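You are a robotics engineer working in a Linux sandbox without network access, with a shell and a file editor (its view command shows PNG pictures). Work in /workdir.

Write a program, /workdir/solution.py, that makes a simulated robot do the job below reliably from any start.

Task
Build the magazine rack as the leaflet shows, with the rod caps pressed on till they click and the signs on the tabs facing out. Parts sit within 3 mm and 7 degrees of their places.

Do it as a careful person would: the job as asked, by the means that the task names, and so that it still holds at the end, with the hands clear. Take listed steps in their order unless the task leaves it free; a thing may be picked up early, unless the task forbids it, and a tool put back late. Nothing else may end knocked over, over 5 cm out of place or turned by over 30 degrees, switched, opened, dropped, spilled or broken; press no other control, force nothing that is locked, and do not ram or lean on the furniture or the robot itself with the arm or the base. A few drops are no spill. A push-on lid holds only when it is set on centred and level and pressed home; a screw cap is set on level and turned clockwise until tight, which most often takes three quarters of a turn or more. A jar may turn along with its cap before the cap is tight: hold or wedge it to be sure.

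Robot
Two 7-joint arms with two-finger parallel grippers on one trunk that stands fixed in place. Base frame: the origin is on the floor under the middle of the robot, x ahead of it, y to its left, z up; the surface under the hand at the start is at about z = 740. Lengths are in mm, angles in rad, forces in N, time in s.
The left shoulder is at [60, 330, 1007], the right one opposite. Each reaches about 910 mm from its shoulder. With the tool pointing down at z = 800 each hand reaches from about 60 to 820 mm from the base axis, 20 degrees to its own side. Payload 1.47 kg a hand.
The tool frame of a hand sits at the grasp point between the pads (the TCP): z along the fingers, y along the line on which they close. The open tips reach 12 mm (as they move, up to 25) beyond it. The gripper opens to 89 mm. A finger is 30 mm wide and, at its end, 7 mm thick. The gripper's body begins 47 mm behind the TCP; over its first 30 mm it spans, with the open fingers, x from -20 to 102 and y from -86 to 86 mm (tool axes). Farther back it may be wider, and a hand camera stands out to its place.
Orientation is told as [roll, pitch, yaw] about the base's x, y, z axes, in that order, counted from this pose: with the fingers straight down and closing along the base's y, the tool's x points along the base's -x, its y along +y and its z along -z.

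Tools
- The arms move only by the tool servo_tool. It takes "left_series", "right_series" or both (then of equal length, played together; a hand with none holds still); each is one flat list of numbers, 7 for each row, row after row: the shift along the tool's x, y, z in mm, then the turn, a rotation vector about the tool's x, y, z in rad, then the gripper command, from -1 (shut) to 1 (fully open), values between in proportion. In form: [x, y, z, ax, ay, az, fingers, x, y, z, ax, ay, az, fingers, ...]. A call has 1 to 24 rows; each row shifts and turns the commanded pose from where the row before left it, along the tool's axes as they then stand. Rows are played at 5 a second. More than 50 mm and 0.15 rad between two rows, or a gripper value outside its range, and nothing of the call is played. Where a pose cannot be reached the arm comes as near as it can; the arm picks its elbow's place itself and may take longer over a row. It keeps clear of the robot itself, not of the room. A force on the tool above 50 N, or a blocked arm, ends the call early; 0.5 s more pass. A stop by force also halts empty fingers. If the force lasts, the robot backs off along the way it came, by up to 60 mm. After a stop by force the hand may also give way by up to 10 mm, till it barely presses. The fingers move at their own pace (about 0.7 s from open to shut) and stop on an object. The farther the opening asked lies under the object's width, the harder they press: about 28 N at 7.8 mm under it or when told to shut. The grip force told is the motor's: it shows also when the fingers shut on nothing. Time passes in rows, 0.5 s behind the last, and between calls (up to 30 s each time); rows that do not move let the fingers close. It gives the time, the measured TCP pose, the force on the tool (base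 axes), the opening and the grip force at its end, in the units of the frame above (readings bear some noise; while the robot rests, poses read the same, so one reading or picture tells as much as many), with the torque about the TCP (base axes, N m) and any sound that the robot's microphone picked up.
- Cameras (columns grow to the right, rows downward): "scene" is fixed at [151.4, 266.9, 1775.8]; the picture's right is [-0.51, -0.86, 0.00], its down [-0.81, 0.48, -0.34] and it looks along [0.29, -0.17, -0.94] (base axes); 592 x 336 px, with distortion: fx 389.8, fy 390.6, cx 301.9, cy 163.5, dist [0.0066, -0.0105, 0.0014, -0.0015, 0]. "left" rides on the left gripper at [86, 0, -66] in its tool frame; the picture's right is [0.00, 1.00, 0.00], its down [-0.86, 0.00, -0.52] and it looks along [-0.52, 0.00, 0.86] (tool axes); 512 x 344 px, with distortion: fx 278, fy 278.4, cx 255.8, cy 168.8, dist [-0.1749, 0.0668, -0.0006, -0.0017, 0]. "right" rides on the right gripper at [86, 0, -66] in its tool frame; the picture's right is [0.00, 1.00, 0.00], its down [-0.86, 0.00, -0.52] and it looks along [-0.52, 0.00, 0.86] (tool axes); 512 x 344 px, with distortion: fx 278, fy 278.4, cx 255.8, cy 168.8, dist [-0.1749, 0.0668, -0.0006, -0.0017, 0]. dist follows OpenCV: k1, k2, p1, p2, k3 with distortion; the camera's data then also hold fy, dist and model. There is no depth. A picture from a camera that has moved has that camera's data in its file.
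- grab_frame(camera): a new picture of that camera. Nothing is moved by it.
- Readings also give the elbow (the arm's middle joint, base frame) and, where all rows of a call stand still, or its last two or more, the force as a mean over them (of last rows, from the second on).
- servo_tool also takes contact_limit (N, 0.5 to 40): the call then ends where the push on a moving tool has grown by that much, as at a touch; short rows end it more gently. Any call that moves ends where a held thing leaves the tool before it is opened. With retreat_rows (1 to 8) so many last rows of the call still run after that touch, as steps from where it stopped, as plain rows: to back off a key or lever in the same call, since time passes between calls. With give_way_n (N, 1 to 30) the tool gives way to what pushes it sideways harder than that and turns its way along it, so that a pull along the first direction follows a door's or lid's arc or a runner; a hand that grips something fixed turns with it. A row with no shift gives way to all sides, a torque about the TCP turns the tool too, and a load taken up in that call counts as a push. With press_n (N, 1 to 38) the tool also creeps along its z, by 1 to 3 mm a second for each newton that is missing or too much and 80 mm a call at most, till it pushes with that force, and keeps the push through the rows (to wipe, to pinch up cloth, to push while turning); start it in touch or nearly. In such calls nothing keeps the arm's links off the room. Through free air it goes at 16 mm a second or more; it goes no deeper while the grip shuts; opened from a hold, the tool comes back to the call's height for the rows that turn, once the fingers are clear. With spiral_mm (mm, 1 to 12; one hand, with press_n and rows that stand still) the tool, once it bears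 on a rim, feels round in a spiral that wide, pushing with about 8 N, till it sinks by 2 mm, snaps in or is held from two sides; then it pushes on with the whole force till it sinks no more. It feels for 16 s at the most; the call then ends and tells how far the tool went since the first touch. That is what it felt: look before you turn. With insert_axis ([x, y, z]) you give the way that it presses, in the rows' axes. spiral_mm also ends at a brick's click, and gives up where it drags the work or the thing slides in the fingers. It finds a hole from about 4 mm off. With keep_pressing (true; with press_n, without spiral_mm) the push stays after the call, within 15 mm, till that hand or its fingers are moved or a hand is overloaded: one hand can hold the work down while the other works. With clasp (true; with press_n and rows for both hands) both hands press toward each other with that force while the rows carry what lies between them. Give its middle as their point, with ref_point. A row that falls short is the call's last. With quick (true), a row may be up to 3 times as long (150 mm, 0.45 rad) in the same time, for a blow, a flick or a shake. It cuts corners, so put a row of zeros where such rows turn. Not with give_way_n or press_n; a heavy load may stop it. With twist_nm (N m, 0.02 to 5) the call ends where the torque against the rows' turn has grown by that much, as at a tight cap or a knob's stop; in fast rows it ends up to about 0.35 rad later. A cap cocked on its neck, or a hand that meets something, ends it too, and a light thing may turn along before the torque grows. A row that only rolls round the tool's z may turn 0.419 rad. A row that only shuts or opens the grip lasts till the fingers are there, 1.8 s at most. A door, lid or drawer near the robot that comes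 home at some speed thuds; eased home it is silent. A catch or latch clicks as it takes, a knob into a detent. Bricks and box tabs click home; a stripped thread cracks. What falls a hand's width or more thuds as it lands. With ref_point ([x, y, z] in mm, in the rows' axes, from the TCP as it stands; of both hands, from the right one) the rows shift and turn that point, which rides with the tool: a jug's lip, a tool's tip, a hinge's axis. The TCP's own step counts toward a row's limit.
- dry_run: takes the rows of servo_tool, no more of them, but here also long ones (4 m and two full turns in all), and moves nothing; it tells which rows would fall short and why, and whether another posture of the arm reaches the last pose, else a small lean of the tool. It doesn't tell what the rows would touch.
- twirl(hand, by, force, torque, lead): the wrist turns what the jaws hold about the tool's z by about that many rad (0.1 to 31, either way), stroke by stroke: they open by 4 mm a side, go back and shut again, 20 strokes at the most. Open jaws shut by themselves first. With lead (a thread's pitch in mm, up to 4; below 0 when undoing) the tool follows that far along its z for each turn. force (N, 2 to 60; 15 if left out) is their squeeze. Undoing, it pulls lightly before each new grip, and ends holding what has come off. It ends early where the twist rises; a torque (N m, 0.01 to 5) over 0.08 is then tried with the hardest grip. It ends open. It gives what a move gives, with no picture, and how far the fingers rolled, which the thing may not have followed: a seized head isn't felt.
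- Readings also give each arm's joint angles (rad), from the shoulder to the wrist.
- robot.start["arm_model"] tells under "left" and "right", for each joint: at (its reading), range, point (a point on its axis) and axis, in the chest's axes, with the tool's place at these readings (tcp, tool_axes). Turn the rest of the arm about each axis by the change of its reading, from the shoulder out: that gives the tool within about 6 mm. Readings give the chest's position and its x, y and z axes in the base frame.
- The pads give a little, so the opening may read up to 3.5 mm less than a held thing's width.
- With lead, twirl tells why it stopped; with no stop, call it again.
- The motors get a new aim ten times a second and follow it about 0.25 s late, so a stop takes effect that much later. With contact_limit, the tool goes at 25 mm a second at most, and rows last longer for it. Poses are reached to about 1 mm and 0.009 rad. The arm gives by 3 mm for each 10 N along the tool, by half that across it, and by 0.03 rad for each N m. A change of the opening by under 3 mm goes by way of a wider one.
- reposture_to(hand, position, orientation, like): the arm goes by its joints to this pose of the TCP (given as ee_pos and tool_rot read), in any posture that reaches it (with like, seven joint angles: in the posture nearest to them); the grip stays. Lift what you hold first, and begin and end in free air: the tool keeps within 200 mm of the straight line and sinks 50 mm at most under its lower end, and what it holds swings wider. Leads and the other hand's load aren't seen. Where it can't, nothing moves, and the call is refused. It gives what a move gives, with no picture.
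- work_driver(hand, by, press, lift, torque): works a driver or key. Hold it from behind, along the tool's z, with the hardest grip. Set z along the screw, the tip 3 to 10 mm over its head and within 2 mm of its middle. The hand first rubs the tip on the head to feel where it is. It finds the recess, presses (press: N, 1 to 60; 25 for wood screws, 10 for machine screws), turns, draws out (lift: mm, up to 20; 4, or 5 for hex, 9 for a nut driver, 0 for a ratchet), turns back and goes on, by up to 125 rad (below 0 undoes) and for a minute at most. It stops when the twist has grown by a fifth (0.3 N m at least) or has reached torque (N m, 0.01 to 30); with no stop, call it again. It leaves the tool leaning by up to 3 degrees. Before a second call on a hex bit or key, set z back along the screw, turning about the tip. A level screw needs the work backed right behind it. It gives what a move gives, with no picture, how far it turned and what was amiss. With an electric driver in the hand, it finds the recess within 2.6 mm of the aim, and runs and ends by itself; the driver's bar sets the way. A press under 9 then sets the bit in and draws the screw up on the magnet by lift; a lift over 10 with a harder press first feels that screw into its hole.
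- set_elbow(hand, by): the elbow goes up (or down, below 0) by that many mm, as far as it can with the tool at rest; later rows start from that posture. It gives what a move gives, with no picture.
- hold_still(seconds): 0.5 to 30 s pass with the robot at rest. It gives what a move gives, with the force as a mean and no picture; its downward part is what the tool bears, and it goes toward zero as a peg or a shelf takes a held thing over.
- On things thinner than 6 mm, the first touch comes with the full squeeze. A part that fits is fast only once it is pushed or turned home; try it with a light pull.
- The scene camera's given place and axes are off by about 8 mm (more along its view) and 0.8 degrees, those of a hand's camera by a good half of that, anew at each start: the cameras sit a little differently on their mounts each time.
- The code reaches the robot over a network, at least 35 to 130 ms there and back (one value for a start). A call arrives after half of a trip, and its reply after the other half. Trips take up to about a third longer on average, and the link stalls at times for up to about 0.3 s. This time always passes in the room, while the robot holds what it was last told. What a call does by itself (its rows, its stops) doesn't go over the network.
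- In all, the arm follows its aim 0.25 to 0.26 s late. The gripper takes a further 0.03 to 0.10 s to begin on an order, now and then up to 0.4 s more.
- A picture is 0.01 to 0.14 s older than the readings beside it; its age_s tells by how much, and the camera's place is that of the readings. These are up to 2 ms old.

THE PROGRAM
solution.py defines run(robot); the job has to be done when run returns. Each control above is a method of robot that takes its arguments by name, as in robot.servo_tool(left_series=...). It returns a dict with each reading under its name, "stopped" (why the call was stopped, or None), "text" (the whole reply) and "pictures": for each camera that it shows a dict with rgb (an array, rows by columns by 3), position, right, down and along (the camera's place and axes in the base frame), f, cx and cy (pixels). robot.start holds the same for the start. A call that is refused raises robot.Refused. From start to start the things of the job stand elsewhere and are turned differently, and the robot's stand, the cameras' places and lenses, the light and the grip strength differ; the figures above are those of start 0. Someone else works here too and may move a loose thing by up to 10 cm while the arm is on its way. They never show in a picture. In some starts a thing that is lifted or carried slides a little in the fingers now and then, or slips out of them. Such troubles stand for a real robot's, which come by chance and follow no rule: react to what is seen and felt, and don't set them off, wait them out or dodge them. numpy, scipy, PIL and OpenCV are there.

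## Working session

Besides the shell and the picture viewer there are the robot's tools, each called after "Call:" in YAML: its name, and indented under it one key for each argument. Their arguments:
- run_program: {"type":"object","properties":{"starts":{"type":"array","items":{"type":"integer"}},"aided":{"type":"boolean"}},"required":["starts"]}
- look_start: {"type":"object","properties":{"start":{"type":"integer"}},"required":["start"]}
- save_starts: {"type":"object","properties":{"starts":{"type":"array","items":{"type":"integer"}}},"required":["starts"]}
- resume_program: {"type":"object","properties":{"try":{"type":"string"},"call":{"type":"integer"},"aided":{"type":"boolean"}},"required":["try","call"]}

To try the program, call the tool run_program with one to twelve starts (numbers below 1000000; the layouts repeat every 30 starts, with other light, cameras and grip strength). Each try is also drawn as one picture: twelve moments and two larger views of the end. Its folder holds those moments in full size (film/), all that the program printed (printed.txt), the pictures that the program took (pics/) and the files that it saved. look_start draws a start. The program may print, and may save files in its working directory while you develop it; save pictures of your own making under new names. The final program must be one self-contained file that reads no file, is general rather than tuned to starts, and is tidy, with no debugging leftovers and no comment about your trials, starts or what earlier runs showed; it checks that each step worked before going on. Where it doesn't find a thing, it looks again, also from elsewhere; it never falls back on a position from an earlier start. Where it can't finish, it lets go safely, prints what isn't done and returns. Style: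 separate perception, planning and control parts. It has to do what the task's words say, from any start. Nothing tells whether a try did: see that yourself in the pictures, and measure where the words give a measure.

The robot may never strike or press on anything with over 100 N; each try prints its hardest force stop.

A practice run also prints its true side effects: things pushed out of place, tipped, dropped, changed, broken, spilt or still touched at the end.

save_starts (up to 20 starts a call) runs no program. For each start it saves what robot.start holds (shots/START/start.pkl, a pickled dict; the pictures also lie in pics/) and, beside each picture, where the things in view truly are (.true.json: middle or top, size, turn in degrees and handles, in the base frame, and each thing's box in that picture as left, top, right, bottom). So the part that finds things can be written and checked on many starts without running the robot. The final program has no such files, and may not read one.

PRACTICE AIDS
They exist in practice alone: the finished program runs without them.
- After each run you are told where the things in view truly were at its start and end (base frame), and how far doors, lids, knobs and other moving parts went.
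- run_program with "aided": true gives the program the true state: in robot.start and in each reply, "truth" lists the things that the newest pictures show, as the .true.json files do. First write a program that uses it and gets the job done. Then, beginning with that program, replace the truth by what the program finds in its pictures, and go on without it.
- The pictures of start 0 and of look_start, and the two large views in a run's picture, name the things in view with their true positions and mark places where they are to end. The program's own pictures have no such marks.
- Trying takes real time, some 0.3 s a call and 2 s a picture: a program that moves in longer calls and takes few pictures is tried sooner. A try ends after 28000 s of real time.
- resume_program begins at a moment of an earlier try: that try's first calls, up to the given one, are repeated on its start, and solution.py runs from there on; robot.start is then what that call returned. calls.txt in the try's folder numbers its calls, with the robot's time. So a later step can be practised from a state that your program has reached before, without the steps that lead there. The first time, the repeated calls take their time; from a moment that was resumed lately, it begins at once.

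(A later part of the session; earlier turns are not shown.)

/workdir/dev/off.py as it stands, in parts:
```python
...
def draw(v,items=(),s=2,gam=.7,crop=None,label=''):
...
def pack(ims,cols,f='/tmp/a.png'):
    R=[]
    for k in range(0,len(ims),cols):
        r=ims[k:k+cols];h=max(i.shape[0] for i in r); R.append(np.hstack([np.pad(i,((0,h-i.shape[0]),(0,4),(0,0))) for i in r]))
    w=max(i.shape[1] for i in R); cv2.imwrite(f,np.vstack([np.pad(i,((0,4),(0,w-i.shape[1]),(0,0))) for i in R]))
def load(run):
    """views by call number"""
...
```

```bash
cd /workdir; d=$(ls -d runs/* | tail -1); echo $d; cut -c1-200 $d/notes.txt; tail -5 $d/printed.txt; grep -i -E "click|sound|heard" $d/trace.txt | cut -c1-200
```

```text
runs/015_start3
[230] ===== near cap
[233] cand [ 439.83 -170.74  759.76    0.36   -0.01    0.11] 0.95
[233] cand [ 439.71 -251.57  759.61    0.25   -0.01   -0.  ] 1.0
[235] close rod cap [ -25.1  -311.11   -8.85    0.26    0.     -0.95] 0.9516129032258065
[239] grip 0 29.7 [ 0.25 -0.08  0.94  0.01  0.25  0.07]
[242] grip 1 22.1 [-0.72  0.43 -1.05  0.13  0.08  0.07]
[248] backer gap 21.6
[249] held [ 0.28  0.72  1.93 -0.29 -0.   -0.27] 0.8666666666666667
[253] True [ 0.14  0.43  0.36  0.02  0.12 -0.03] [-0.3, 0.9, 3.1] [0.8, -1.9, 0.8] [-0.25 -5.67  0.21] True
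[254] ('pull', 1, 'snap') [ 0.2   1.29  0.39 -0.09  0.12 -0.15] [-0.8, -1.8, 1.9] [-0.5, 1.4, 0.0] [-0.15 -4.87  0.11] True
[255] ('pull', 2, 'snap') [ 0.45  1.39  0.39 -0.09  0.   -0.13] [-2.5, -2.3, 4.0] [0.0, 2.6, 0.2] [-0.1  -4.77  0.11] True
[256] ('pull', 3, 'snap') [-0.03  2.21  0.27 -0.03  0.   -0.07] [-0.4, -3.5, 1.8] [0.1, 3.7, 0.0] [ 0.   -4.37  0.11] True
[257] ('pull', 4, 'snap') [ 0.25  2.57  0.51 -0.15  0.   -0.13] [-0.2, -5.4, 2.0] [1.1, 4.7, -0.5] [-0.32 -3.65  0.14] True
[258] ('pull', 5, 'pop') [ 0.48  5.87 -0.39 -0.15  0.    0.27] [0.2, -0.4, 2.3] [0.1, 0.5, 1.0] [-0.2  -5.28  0.19] True
[259] True [ 0.06 -3.21  0.39 -0.09  0.06 -0.02] [-1.0, 1.3, 3.0] [0.4, -0.7, 0.9] [ 0.1  -9.16  0.26] True
[265] ===== far cap
[268] close rod cap [ -25.01 -231.03   -8.65    0.38    0.     -0.17] 0.8064516129032258
[272] grip 0 22.1 [-0.65  0.14 -0.23 -0.1   0.07  0.04]
[278] backer gap 21.8
[279] held [-0.18  1.11  0.61  0.63  0.   -0.51] 0.7241379310344828
[284] False [ 0.65 -7.26  0.01  0.38  0.34  0.25] [-2.9, 14.3, 0.9] [-1.3, -8.6, 1.4] [ 0.78 -5.59 -0.11] True
[290] ===== parking
[294] ===== green tab
[296] cand [ 355.7  -231.58  748.39    0.27    0.01   90.06] 0.89
[298] close green tab [-109.92 -291.22  -20.38    0.28   -0.     90.15] 1.0
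[302] grip 0 32.2 [ 0.15  0.15 -0.11 -0.02 -0.16 -0.05]
[306] held [ 0.13 -1.45  0.7  -3.52 -0.56  0.86] 0.8571428571428571
[310] peck 0.0 True [-12.87  -0.49  -0.25] [0.5, -0.5, 0.3]
[312] peck 0.5 True [-13.21   0.27  -0.56] [-0.7, 0.1, 1.7]
[314] peck 1.2 True [-13.22   0.52  -0.16] [0.0, 0.4, 0.6]
[316] peck -1.4 True [-13.67  -1.64  -0.26] [-0.3, 0.0, 1.3]
[318] peck 1.5 True [-12.97   0.86  -0.36] [-0.2, 0.8, -0.1]
[320] peck -0.7 False [-12.51  -1.08  -4.36] [-0.3, 0.1, -0.5]
[321] wall False -2.0 [-0.4, 0.0, -0.4]
[324] seated [-2.39 -1.06 -9.67 -0.02  0.29 -0.04] [-2.9, -1.2, 1.3] [-0.02, 0.12, 0.0]
[328] ===== pink tab
[330] cand [ 355.39 -105.08  748.52    0.26    0.01   89.42] 0.93
[332] close pink tab [-109.43 -165.32  -20.16    0.27   -0.     89.82] 1.0
[336] grip 0 32.4 [-0.33  0.31 -0.01  0.12  0.02  0.08]
[339] held [ 0.47 -0.58  0.07 -0.97  0.09 -0.91] 0.86
[343] peck 0.0 False [-12.88  -0.43  -4.49] [0.2, -0.2, 0.3]
[344] wall False -2.0 [-0.5, 0.7, 0.4]
[347] seated [-2.58 -0.65 -4.87  0.22 -0.06 -0.2 ] [-3.6, -0.1, 2.7] [0.04, 0.14, -0.04]
[349] held [-0.31  0.14  0.18  0.31  0.23  0.4 ] 0.84
[353] peck 0.0 False [-13.59  -0.23  -4.38] [0.5, 0.2, -0.2]
[354] wall False -2.0 [1.7, 0.2, -0.6]
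[357] seated [-2.71 -0.5  -5.79 -0.27 -0.45 -0.17] [0.0, 0.0, 2.4] [0.1, 0.04, -0.02]
[359] held [-0.14 -0.38 -0.23  0.37 -0.37  0.02] 0.82
[363] peck 0.0 False [-12.84  -0.39  -5.29] [1.0, -0.5, 0.2]
[364] wall False -2.0 [2.6, 0.0, -0.7]
[367] seated [-2.4  -1.33 -5.34 -0.42 -0.43 -0.24] [-1.2, -1.8, 2.0] [0.04, 0.04, -0.05]
[367] Not done: pink tab, since the pink tab does not go into its slot
Not done: pink tab, since the pink tab does not go into its slot
253 servo {'contact_limit': 14} t374.7 l n24 [365.0, 167.2, 864.2] [ -0.2  -7.6 -89.8] F[-0.3, 0.9, 3.1] T[-0.1, 0.02, -0.15] g22.1 e1306 heard: snap stopped in row 20 (left hand): the force on the to
258 servo  t383.0 l n5 [365.2, 172.7, 863.4] [ -0.1  -7.8 -89.5] F[0.2, -0.4, 2.3] T[-0.03, -0.03, -0.01] g22.1 e1302 heard: pop
259 servo {'contact_limit': 14} t386.0 l n15 [364.9, 163.6, 864.2] [ -0.2  -7.7 -89.8] F[-1.0, 1.3, 3.0] T[-0.03, 0.02, -0.11] g22.1 e1300 heard: snap stopped in row 12 (left hand): the force on the t
283 servo {'contact_limit': 14} t428.0 l n24 [589.7, 160.0, 864.4] [ -0.1  -8.5 -89.3] F[-2.2, 11.0, 1.9] T[0.12, 0.04, -0.2] g22.1 e1258 heard: snap
```

View /workdir/runs/015_start3/film.png

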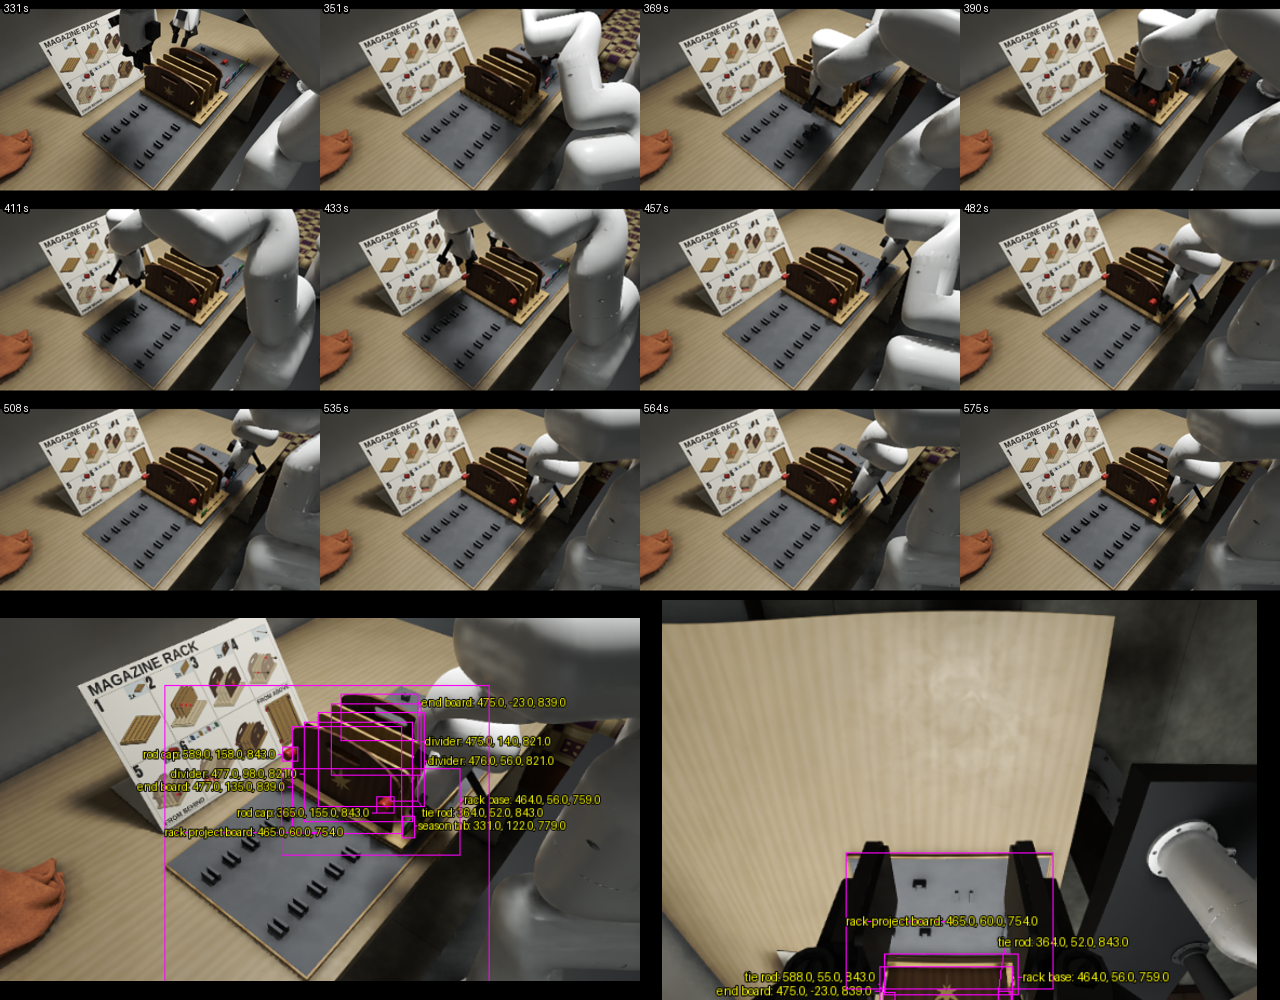

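```bash
cd /workdir; cat > /tmp/t.py <<'E'
exec(open('/workdir/dev/off.py').read())
log,V=load('015_start3')
print([(i,V[i].side[0]) for i in V if i>230])
pack([draw(V[i],s=1,label=i) for i in (246,263,276,279,288,296,298,306,328,339,359) if i in V],3)
E
python3 /tmp/t.py; sed -n '/^27[3-9] /p;/^28[0-9] /p' runs/015_start3/trace.txt | cut -c1-170
```

```text
[(233, 'l'), (235, 'l'), (246, 'r'), (249, 'l'), (263, 'l'), (265, 'r'), (268, 'l'), (276, 'r'), (279, 'l'), (288, 'l'), (290, 'r'), (296, 'l'), (298, 'l'), (306, 'l'), (328, 'l'), (330, 'l'), (332, 'l'), (339, 'l'), (349, 'l'), (359, 'l')]
273 servo  t406.0 l n3 [440.0, -151.9, 805.9] [  0.1  -7.5 -90.2] F[-0.1, -0.6, 0.2] T[0.02, 0.03, -0.02] g22.1 e1210
274 servo  t411.2 l n23 [589.9, 212.3, 864.6] [ -0.2  -7.9 -90.1] F[0.0, -0.8, -0.3] T[0.03, 0.01, 0.0] g22.1 e1268
275 servo  t414.4 r n12 [588.5, -77.5, 912.0] [ -0.2 -25.2  90.2] F[-0.4, -0.2, -0.3] T[0.0, 0.02, 0.03] g40.3 e1263
276 grab_ {'camera': 'right'}
277 servo {'contact_limit': 5} t418.4 r n12 [588.6, -51.6, 858.0] [ -0.2 -25.1  90.2] F[0.2, -0.6, -0.8] T[-0.03, 0.01, 0.01] g40.3 e1244
278 servo  t419.8 r n2 [588.1, -52.3, 858.0] [  0.2 -24.8  90.1] F[-0.9, -0.2, 0.5] T[0.0, 0.0, 0.02] g21.8 e1244
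279 grab_ {'camera': 'left'}
280 servo  t420.9 l n1 [589.3, 201.4, 864.2] [  0.2  -8.3 -89.6] F[-0.2, 1.1, 0.0] T[-0.03, -0.02, -0.01] g22.1 e1266
281 servo  t421.7 l n1 [589.3, 195.2, 864.0] [  0.2  -8.3 -89.6] F[0.0, -0.3, 0.1] T[-0.04, 0.0, -0.01] g22.1 e1268
282 servo  t422.6 l n1 [589.7, 189.2, 864.0] [  0.1  -8.9 -89.6] F[0.2, 0.4, 0.2] T[0.04, 0.02, 0.03] g22.1 e1264
283 servo {'contact_limit': 14} t428.0 l n24 [589.7, 160.0, 864.4] [ -0.1  -8.5 -89.3] F[-2.2, 11.0, 1.9] T[0.12, 0.04, -0.2] g22.1 e1258 heard: snap
284 servo {'contact_limit': 14} t429.1 l n2 [589.6, 159.4, 864.2] [ -0.2  -8.2 -89.2] F[-2.9, 14.3, 0.9] T[0.24, 0.07, -0.23] g22.1 e1260
285 servo  t430.3 l n2 [590.2, 152.3, 864.3] [  0.2  -8.3 -89.1] F[2.4, 4.3, 0.3] T[0.14, -0.04, -0.08] g40.3 e1257
286 servo  t431.5 r n2 [588.2, -52.2, 858.5] [  0.3 -24.9  90.1] F[0.2, 0.5, 0.7] T[-0.04, -0.01, 0.03] g39.8 e1248
287 servo  t433.0 l n4 [588.9, 156.9, 914.6] [  0.2  -8.6 -89.2] F[0.2, 0.0, 0.4] T[-0.01, 0.0, -0.02] g40.3 e1271
288 grab_ {'camera': 'left'}
289 servo  t434.6 r n4 [588.7, -73.2, 904.5] [  0.  -24.9  90.1] F[0.1, -0.5, -0.5] T[0.0, -0.03, -0.03] g39.8 e1259
```

View /tmp/a.png

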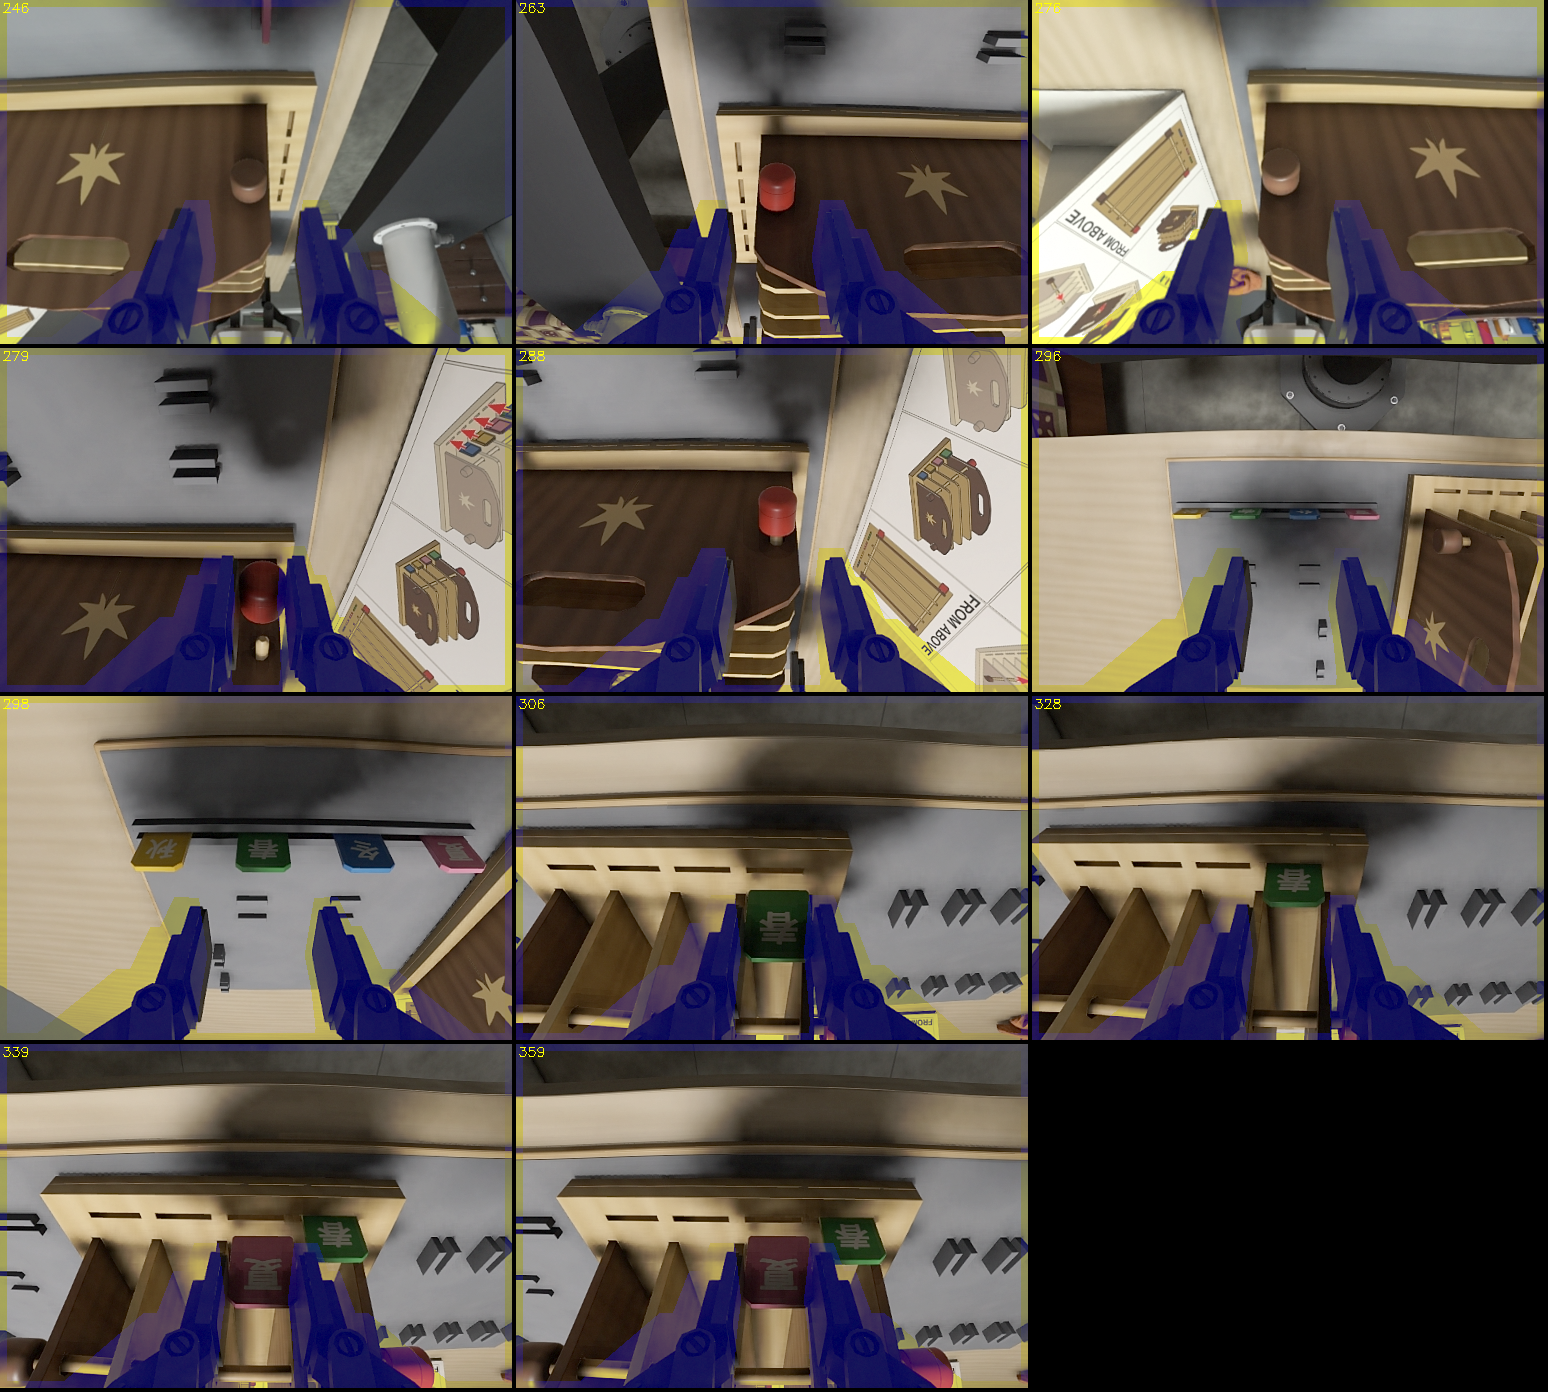

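```bash
cd /workdir && ls && cat build.sh && cat src/1_head.py src/2_kit.py src/3_vision.py
```

```text
__pycache__
build.sh
dev
pics
runs
shots
solution.py
src
start0
survey.py
#!/bin/bash
# build.sh ["python line"]  -> solution.py with dev hooks
{ cat src/[1-9]*.py; echo; echo "$1"; cat dev/hook.py; } > solution.py
python3 -m py_compile solution.py
"""Builds the magazine rack of the leaflet: dividers, end boards, tie rods, rod caps and season tabs.

Lengths are in mm and forces in N; angles are in degrees unless they are rotation vectors.
The rack's frame lies in the middle of the base's top face: x along the slots, away from the tabs,
y to the left, z up.
"""
from functools import partial
from typing import Callable, NamedTuple

import cv2
import numpy as np
from scipy import ndimage
from scipy.spatial import ConvexHull
from scipy.spatial.transform import Rotation


class Trouble(Exception):
    """A step could not be done."""


# ---------------------------------------------------------------------------------------------
# Geometry
# ---------------------------------------------------------------------------------------------

def rotation(rotvec):
    return cv2.Rodrigues(np.asarray(rotvec, float))[0]


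def rotvec_of(matrix):
    return Rotation.from_matrix(matrix).as_rotvec()


def unit(vectors):
    return vectors / np.maximum(np.linalg.norm(vectors, axis=-1, keepdims=True), 1e-9)


class Pose:
    """A place with its axes. `a @ b` chains poses, `a @ points` carries points along."""

    def __init__(self, p=(0, 0, 0), axes=np.eye(3)):
        self.p = np.array(p, float)
        self.axes = np.array(axes, float)

    def __matmul__(self, other):
        if isinstance(other, Pose):
            return Pose(self @ other.p, self.axes @ other.axes)
        return np.asarray(other, float) @ self.axes.T + self.p

    def inv(self):
        return Pose(-self.p @ self.axes, self.axes.T)

    def shifted(self, shift):
        """Moved along the axes of the outer frame."""
        return Pose(self.p + shift, self.axes)

    def nudged(self, step):
        """Moved by a shift and a rotation vector in its own axes."""
        return self @ Pose(step[:3], rotation(step[3:6]))

    def step_to(self, other):
        """The shift and rotation vector, in its own axes, that lead to the other pose."""
        between = self.inv() @ other
        return np.r_[between.p, rotvec_of(between.axes)]

    @property
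    def yaw(self):
        return np.degrees(np.arctan2(-self.axes[0, 1], self.axes[1, 1]))


def at(x=0.0, y=0.0, z=0.0, roll=0.0, pitch=0.0, yaw=0.0):
    return Pose((x, y, z), Rotation.from_euler("xyz", (roll, pitch, yaw), degrees=True).as_matrix())


def grid(xs=(0,), ys=(0,), zs=(0,)):
    return np.stack(np.meshgrid(xs, ys, zs, indexing="ij"), -1).reshape(-1, 3).astype(float)


def span(reach, step):
    count = int(round(reach / step))
    return step * np.arange(-count, count + 1)


UP = np.array([0, 0, 1.0])
FINGERS_DOWN = Pose(axes=np.diag([-1.0, 1.0, -1.0]))
CAMERA_MOUNT = Pose((86.3, 0, -66), np.array([[0, 1, 0], [-0.85574, 0, -0.5174], [-0.5174, 0, 0.85574]]).T)
FULL_GAP = 89.0
TABLE_Z = 740.0


def tip_reach(gap):
    """How far the finger tips stand out beyond the TCP at this opening."""
    return np.interp(gap, (0, 30, 45, 65, FULL_GAP), (25, 25, 23.5, 19.5, 12))


# ---------------------------------------------------------------------------------------------
# The kit and its leaflet
# ---------------------------------------------------------------------------------------------

MAT_Z = TABLE_Z + 9                # top of the project board
BASE_SIZE = (300.0, 210.0, 20.0)
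SLOT_PITCH = 42.0
SLOT_X, SLOT_SIZE = 12.0, (251.2, 7.2)
TAB_SLOT_X, TAB_SLOT_SIZE = -134.1, (5.0, 33.2)
SLOT_DEPTH = 10.0


class Plate(NamedTuple):
    """A flat part. Its frame lies in the middle of its lower edge: x along it, y across, z up."""
    name: str
    thickness: float
    half_outline: tuple            # (x, z) from the lower corner round to the middle of the top
    tilt: float = 2.5              # with which it is dipped into its slot, one corner first,
    inset: float = 4.0             # and how far from the slot's end

    @property
    def length(self):
        return 2 * self.half_outline[0][0]

    @property
    def height(self):
        return self.half_outline[-1][1]

    @property
    def outline(self):
        return [*self.half_outline, *((-x, z) for x, z in self.half_outline[-2::-1])]


DIVIDER = Plate("divider", 6.0, ((125, 0), (125, 111), (121, 121), (111, 125), (0, 125)))
END_BOARD = Plate("end board", 6.0, ((125, 0), (125, 118), (120, 127), (97, 141), (50, 156), (0, 160)))
TAB = Plate("tab", 4.0, ((16, 0), (16, 36), (12, 40), (0, 40)), tilt=13, inset=2)
HOLE_X, HOLE_Z = 112.0, 85.0       # the rod holes in a board's frame

# Round parts as (y, radius) along their axis. A rod's frame lies under its head, y toward its tip;
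# a cap's lies in its mouth, y toward its closed end.
ROD_LENGTH = 190.0
ROD_SHAFT = ((0, 4), (ROD_LENGTH - 4, 4), (ROD_LENGTH, 1.6))
ROD_HEAD = ((-20, 8), (-19, 10), (-17, 11), (-3, 11), (-1, 10), (0, 8))
CAP_BODY = ((0, 10), (1, 11), (18, 11), (21, 10), (22, 8))
CAP_BORE_DEPTH = 13.5
ROD_REST = 18.0                    # how high the kit holds a rod's axis over the project board

# The leaflet's steps; slots count from the middle one to the left.
DIVIDER_SLOTS = (1, 0, -1)
END_BOARD_SLOTS = (-2, 2)
TABS_FROM_LEFT = ("green", "pink", "yellow", "blue")


# ---------------------------------------------------------------------------------------------
# Perception: cameras and the fitting of outlines
# ---------------------------------------------------------------------------------------------

BRIGHT = np.float32([0.5, 0.4, 0.1])


class Camera:
    """A hand camera, with what is known of the errors in its given place."""

    def __init__(self):
        self.mount_error = np.zeros(6)
        self.offsets = []

    def note_offset(self, given_tool, read_tool):
        self.offsets.append(np.r_[given_tool.p - read_tool.p, rotvec_of(given_tool.axes @ read_tool.axes.T)])

    def tool_pose(self, given_tool):
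        offset = np.median(self.offsets, axis=0)
        return Pose(given_tool.p - offset[:3], rotation(-offset[3:]) @ given_tool.axes)


class View:
    """One picture of a hand camera."""

    def __init__(self, picture, camera, read_tool, gap):
        self.rgb = picture["rgb"].astype(np.float32)
        self.focal = np.array([picture["f"], picture.get("fy", picture["f"])])
        self.centre = np.array([picture["cx"], picture["cy"]])
        self.distortion = picture.get("dist", np.zeros(5))
        axes = np.array([picture["right"], picture["down"], picture["along"]]).T
        self.given_tool = Pose(picture["position"], rotation(rotvec_of(axes))) @ CAMERA_MOUNT.inv()
        self.camera = camera
        camera.note_offset(self.given_tool, read_tool)
        self.update()
        self.free = self._free_of_fingers(gap)
        self._slopes = {}

    def update(self):
        self.tool = self.camera.tool_pose(self.given_tool)
        self.pose = (self.tool @ CAMERA_MOUNT).nudged(self.camera.mount_error)

    def _free_of_fingers(self, gap):
        covered = np.ones(self.rgb.shape[:2], np.uint8)
        covered[5:-5, 5:-5] = 0
        tip = tip_reach(gap) - 1.3
        for sections in (((0, 0, 8), (17, 0, 9)), ((17, 0, 13), (40, -1, 14)), ((36, -1, 18), (62, -gap / 6, 34))):
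            corners = np.array([(x, gap / 2 + y, tip - back) for back, *ys in sections for y in ys for x in (-16, 17)])
            for side in (1, -1):
                pixels = self.project(self.tool @ (corners * (1, side, 1)))
                cv2.fillConvexPoly(covered, cv2.convexHull(np.round(pixels).astype(np.int32)), 1)
        return 1 - cv2.dilate(covered, np.ones((5, 5), np.uint8))

    def project(self, points, pose=None):
        """Pixels of points in the base frame."""
        local = (pose or self.pose).inv() @ points
        depth = np.maximum(local[..., 2], 1e-3)
        x, y = np.clip(local[..., 0] / depth, -2, 2), np.clip(local[..., 1] / depth, -2, 2)
        k1, k2, p1, p2, k3 = self.distortion
        r2 = x * x + y * y
        gain = 1 + r2 * (k1 + r2 * (k2 + r2 * k3))
        u = x * gain + 2 * p1 * x * y + p2 * (r2 + 2 * x * x)
        v = y * gain + 2 * p2 * x * y + p1 * (r2 + 2 * y * y)
        return np.stack([u, v], -1) * self.focal + self.centre

    def on_plane(self, pixel, plane):
        """The point of a plane that a pixel shows, in the plane's frame."""
        lens = np.array([[self.focal[0], 0, self.centre[0]], [0, self.focal[1], self.centre[1]], [0, 0, 1]])
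        flat = cv2.undistortPoints(np.float64(pixel).reshape(1, 1, 2), lens, np.float64(self.distortion))
        eye = plane.inv() @ self.pose
        ray = eye.axes @ np.r_[flat.ravel(), 1]
        return eye.p - ray * eye.p[2] / min(ray[2], -1e-3)

    @staticmethod
    def sample(image, pixels, how=cv2.INTER_LINEAR):
        flat = pixels.reshape(-1, 2).astype(np.float32)
        table = np.resize(flat, (-(-len(flat) // 256), 256, 2))
        values = cv2.remap(image, table, None, how, borderMode=cv2.BORDER_REPLICATE)
        return values.reshape(-1, *image.shape[2:])[:len(flat)].reshape(*pixels.shape[:-1], *image.shape[2:])

    def shows(self, pixels):
        return self.sample(self.free, pixels, cv2.INTER_NEAREST) > 0

    def colours(self, points):
        """The colours at those of the points that are in view."""
        pixels = self.project(points)
        return self.sample(self.rgb, pixels)[self.shows(pixels)]

    def from_above(self, plane, xs, ys):
        """The picture as it falls on a plane's grid (rows along x), and where it is valid."""
        pixels = self.project(plane @ grid(xs, ys)).reshape(len(xs), len(ys), 2)
        return self.sample(self.rgb, pixels), self.shows(pixels)

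    def layers(self, tint):
        return self.rgb if tint is None else (self.rgb @ np.float32(tint))[..., None]

    def slopes(self, tint):
        """Change per pixel to the right and downward, as a share of the brightness there."""
        key = None if tint is None else tuple(tint)
        if key not in self._slopes:
            smooth = cv2.GaussianBlur(self.layers(tint), (0, 0), 0.8).reshape(*self.free.shape, -1)
            level = cv2.GaussianBlur(self.rgb @ BRIGHT, (0, 0), 2)[..., None] + 15
            self._slopes[key] = [np.gradient(smooth, axis=axis) / level for axis in (1, 0)]
        return self._slopes[key]


class Outline(NamedTuple):
    """Short pieces of edge: where they lie, which way they run and which way is outside."""
    points: np.ndarray
    along: np.ndarray
    outward: np.ndarray

    def placed(self, pose):
        return Outline(pose @ self.points, self.along @ pose.axes.T, self.outward @ pose.axes.T)

    def only(self, keep):
        return Outline(*(part[keep] for part in self))

    def seen_in(self, view):
        """Pixels, directions and outward normals in a picture."""
        pixels = view.project(self.points)
        along = unit(view.project(self.points + 0.5 * self.along) - pixels)
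        normal = along[:, ::-1] * (1, -1)
        outside = ((view.project(self.points + 0.5 * self.outward) - pixels) * normal).sum(1)
        return pixels, along, normal * np.where(outside < 0, -1, 1)[:, None]


def joined(outlines):
    return Outline(*(np.concatenate(parts) for parts in zip(*outlines)))


def edge(a, b, outward, step):
    a, b = np.array(a, float), np.array(b, float)
    count = max(1, int(round(np.linalg.norm(b - a) / step)))
    share = (np.arange(count)[:, None] + 0.5) / count
    return Outline(a + share * (b - a), np.tile(unit(b - a), (count, 1)), np.tile(outward, (count, 1)).astype(float))


def silhouette(vertices, eye, step):
    """The outline of a convex body as seen from a point."""
    middle = vertices.mean(0)
    forward = unit(middle - eye)
    across = np.linalg.svd(forward[None])[2][1:]
    rays = vertices - eye
    ring = vertices[ConvexHull(rays @ across.T / np.maximum(rays @ forward, 1)[:, None]).vertices]
    pieces = []
    for a, b in zip(ring, np.roll(ring, -1, 0)):
        outward = unit(np.cross(b - a, a - eye))
        pieces.append(edge(a, b, outward * np.sign(outward @ (a - middle)), step))
    return joined(pieces)


class Shape(NamedTuple):
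    """How a thing looks: its outline for an eye in its frame, and a tint that is stronger inside it."""
    outline: Callable
    tint: object = None

    def placed(self, pose, view):
        return self.outline(pose.inv() @ view.pose.p).placed(pose)


class Found(NamedTuple):
    pose: Pose
    quality: float


def edge_strength(view, shape, pose, shifts):
    """How well the outline lies on edges of the picture, for each of many shifts of the pose."""
    outline = shape.placed(pose, view)
    _, along, normal = outline.seen_in(view)
    pixels = view.project(outline.points + shifts[:, None])
    right, down = (view.sample(slope, pixels).reshape(*pixels.shape[:2], -1) for slope in view.slopes(shape.tint))
    across = right * normal[:, :1] + down * normal[:, 1:]
    lengthwise = np.linalg.norm(right * along[:, :1] + down * along[:, 1:], axis=-1)
    across = np.linalg.norm(across, axis=-1) if shape.tint is None else -across[..., 0]
    strength = np.maximum(across - lengthwise, 0)
    shown = view.shows(pixels)
    return (shown * strength / (strength + 0.06)).sum(1) / np.maximum(shown.sum(1), 0.5 * shown.shape[1])


def search(views, shape, poses, shifts):
    """For each shift (in the poses' own axes), the best of the poses; the best fitting come first."""
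    scores = np.array([np.mean([edge_strength(view, shape, pose, shifts @ pose.axes.T) for view in views], axis=0)
                       for pose in poses])
    best = scores.max(0)
    for index in np.argsort(-best):
        yield Found(poses[scores[:, index].argmax()] @ Pose(shifts[index]), best[index])


def nearby_edges(view, outline, tint, reach):
    """The edges of a picture within so many pixels of an outline: pixels, normals, found, in view."""
    pixels, along, normal = outline.seen_in(view)
    offsets = span(reach + 2, 0.5)
    line = pixels[:, None] + normal[:, None] * offsets[:, None]
    strip = np.stack([line + side * along[:, None] for side in (-1, 0, 1)])
    colours = view.sample(view.rgb, strip, cv2.INTER_CUBIC).mean(0)
    slope = 2 * ndimage.gaussian_filter1d(colours, 1.2, axis=1, order=1, mode="nearest")
    slope = np.linalg.norm(slope, axis=-1) / 1.7 if tint is None else -slope @ np.float32(tint)
    before, here, after = slope[:, 3:-5], slope[:, 4:-4], slope[:, 5:-3]
    peaks = np.where((here >= before) & (here > after), here, 0)
    pick = np.arange(len(pixels)), np.argmax(peaks * np.exp(-0.5 * (offsets[4:-4] / reach) ** 2), axis=1)
    bend = np.minimum(before[pick] - 2 * here[pick] + after[pick], -1e-6)
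    offset = offsets[4:-4][pick[1]] + 0.25 * np.clip((before[pick] - after[pick]) / bend, -2, 2)
    shown = view.shows(pixels)
    found = shown & (peaks[pick] > 1.5 + 0.02 * (colours @ BRIGHT).mean(1))
    return pixels + normal * offset[:, None], normal, found, shown


def solve(misses, start, slack, softness, worth=60):
    """Robust least squares on misses in pixels, with each unknown held near 0 by its slack.

    Neighbouring misses err alike, so together they count as no more than `worth` measurements.
    """
    values = start.copy()
    base = misses(values)
    if len(base) < 4:
        return values
    nudges = np.minimum(slack, 1) * 1e-2
    slopes = np.stack([(misses(values + step) - base) / size for step, size in zip(np.diag(nudges), nudges)], 1)
    trust = min(1.0, worth / len(base)) / 0.25 ** 2
    for _ in range(8):
        miss = base + slopes @ (values - start)
        weighted = slopes.T * (trust / (1 + (miss / softness) ** 2))
        values = values - np.linalg.solve(weighted @ slopes + np.diag(slack ** -2.0),
                                          weighted @ miss + values / slack ** 2)
    return values


def fit(views, shape, guess, slack, reaches=(4, 2.5, 1.5)):
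    """Lays a shape on the pictures' edges. The slack is how far off the guess may be (mm and degrees)."""
    slack = np.r_[slack[:3], np.radians(slack[3:]), 0.2] + 1e-4
    values = np.zeros(7)
    for reach in reaches:
        pose = guess.nudged(values)
        outlines = [shape.outline(pose.inv() @ view.pose.p) for view in views]
        edges = [nearby_edges(view, outline.placed(pose), shape.tint, reach) for view, outline in zip(views, outlines)]

        def misses(trial):
            moved = guess.nudged(trial)
            return np.concatenate([((view.project(moved @ outline.points) - pixels) * normal).sum(1)[found] + trial[6]
                                   for view, outline, (pixels, normal, found, _) in zip(views, outlines, edges)])

        values = solve(misses, values, slack, softness=reach / 4)
    expected = sum(max(shown.sum(), 0.4 * len(shown)) for *_, shown in edges)
    return Found(guess.nudged(values), np.sum(np.abs(misses(values)) < 0.7) / expected)
```

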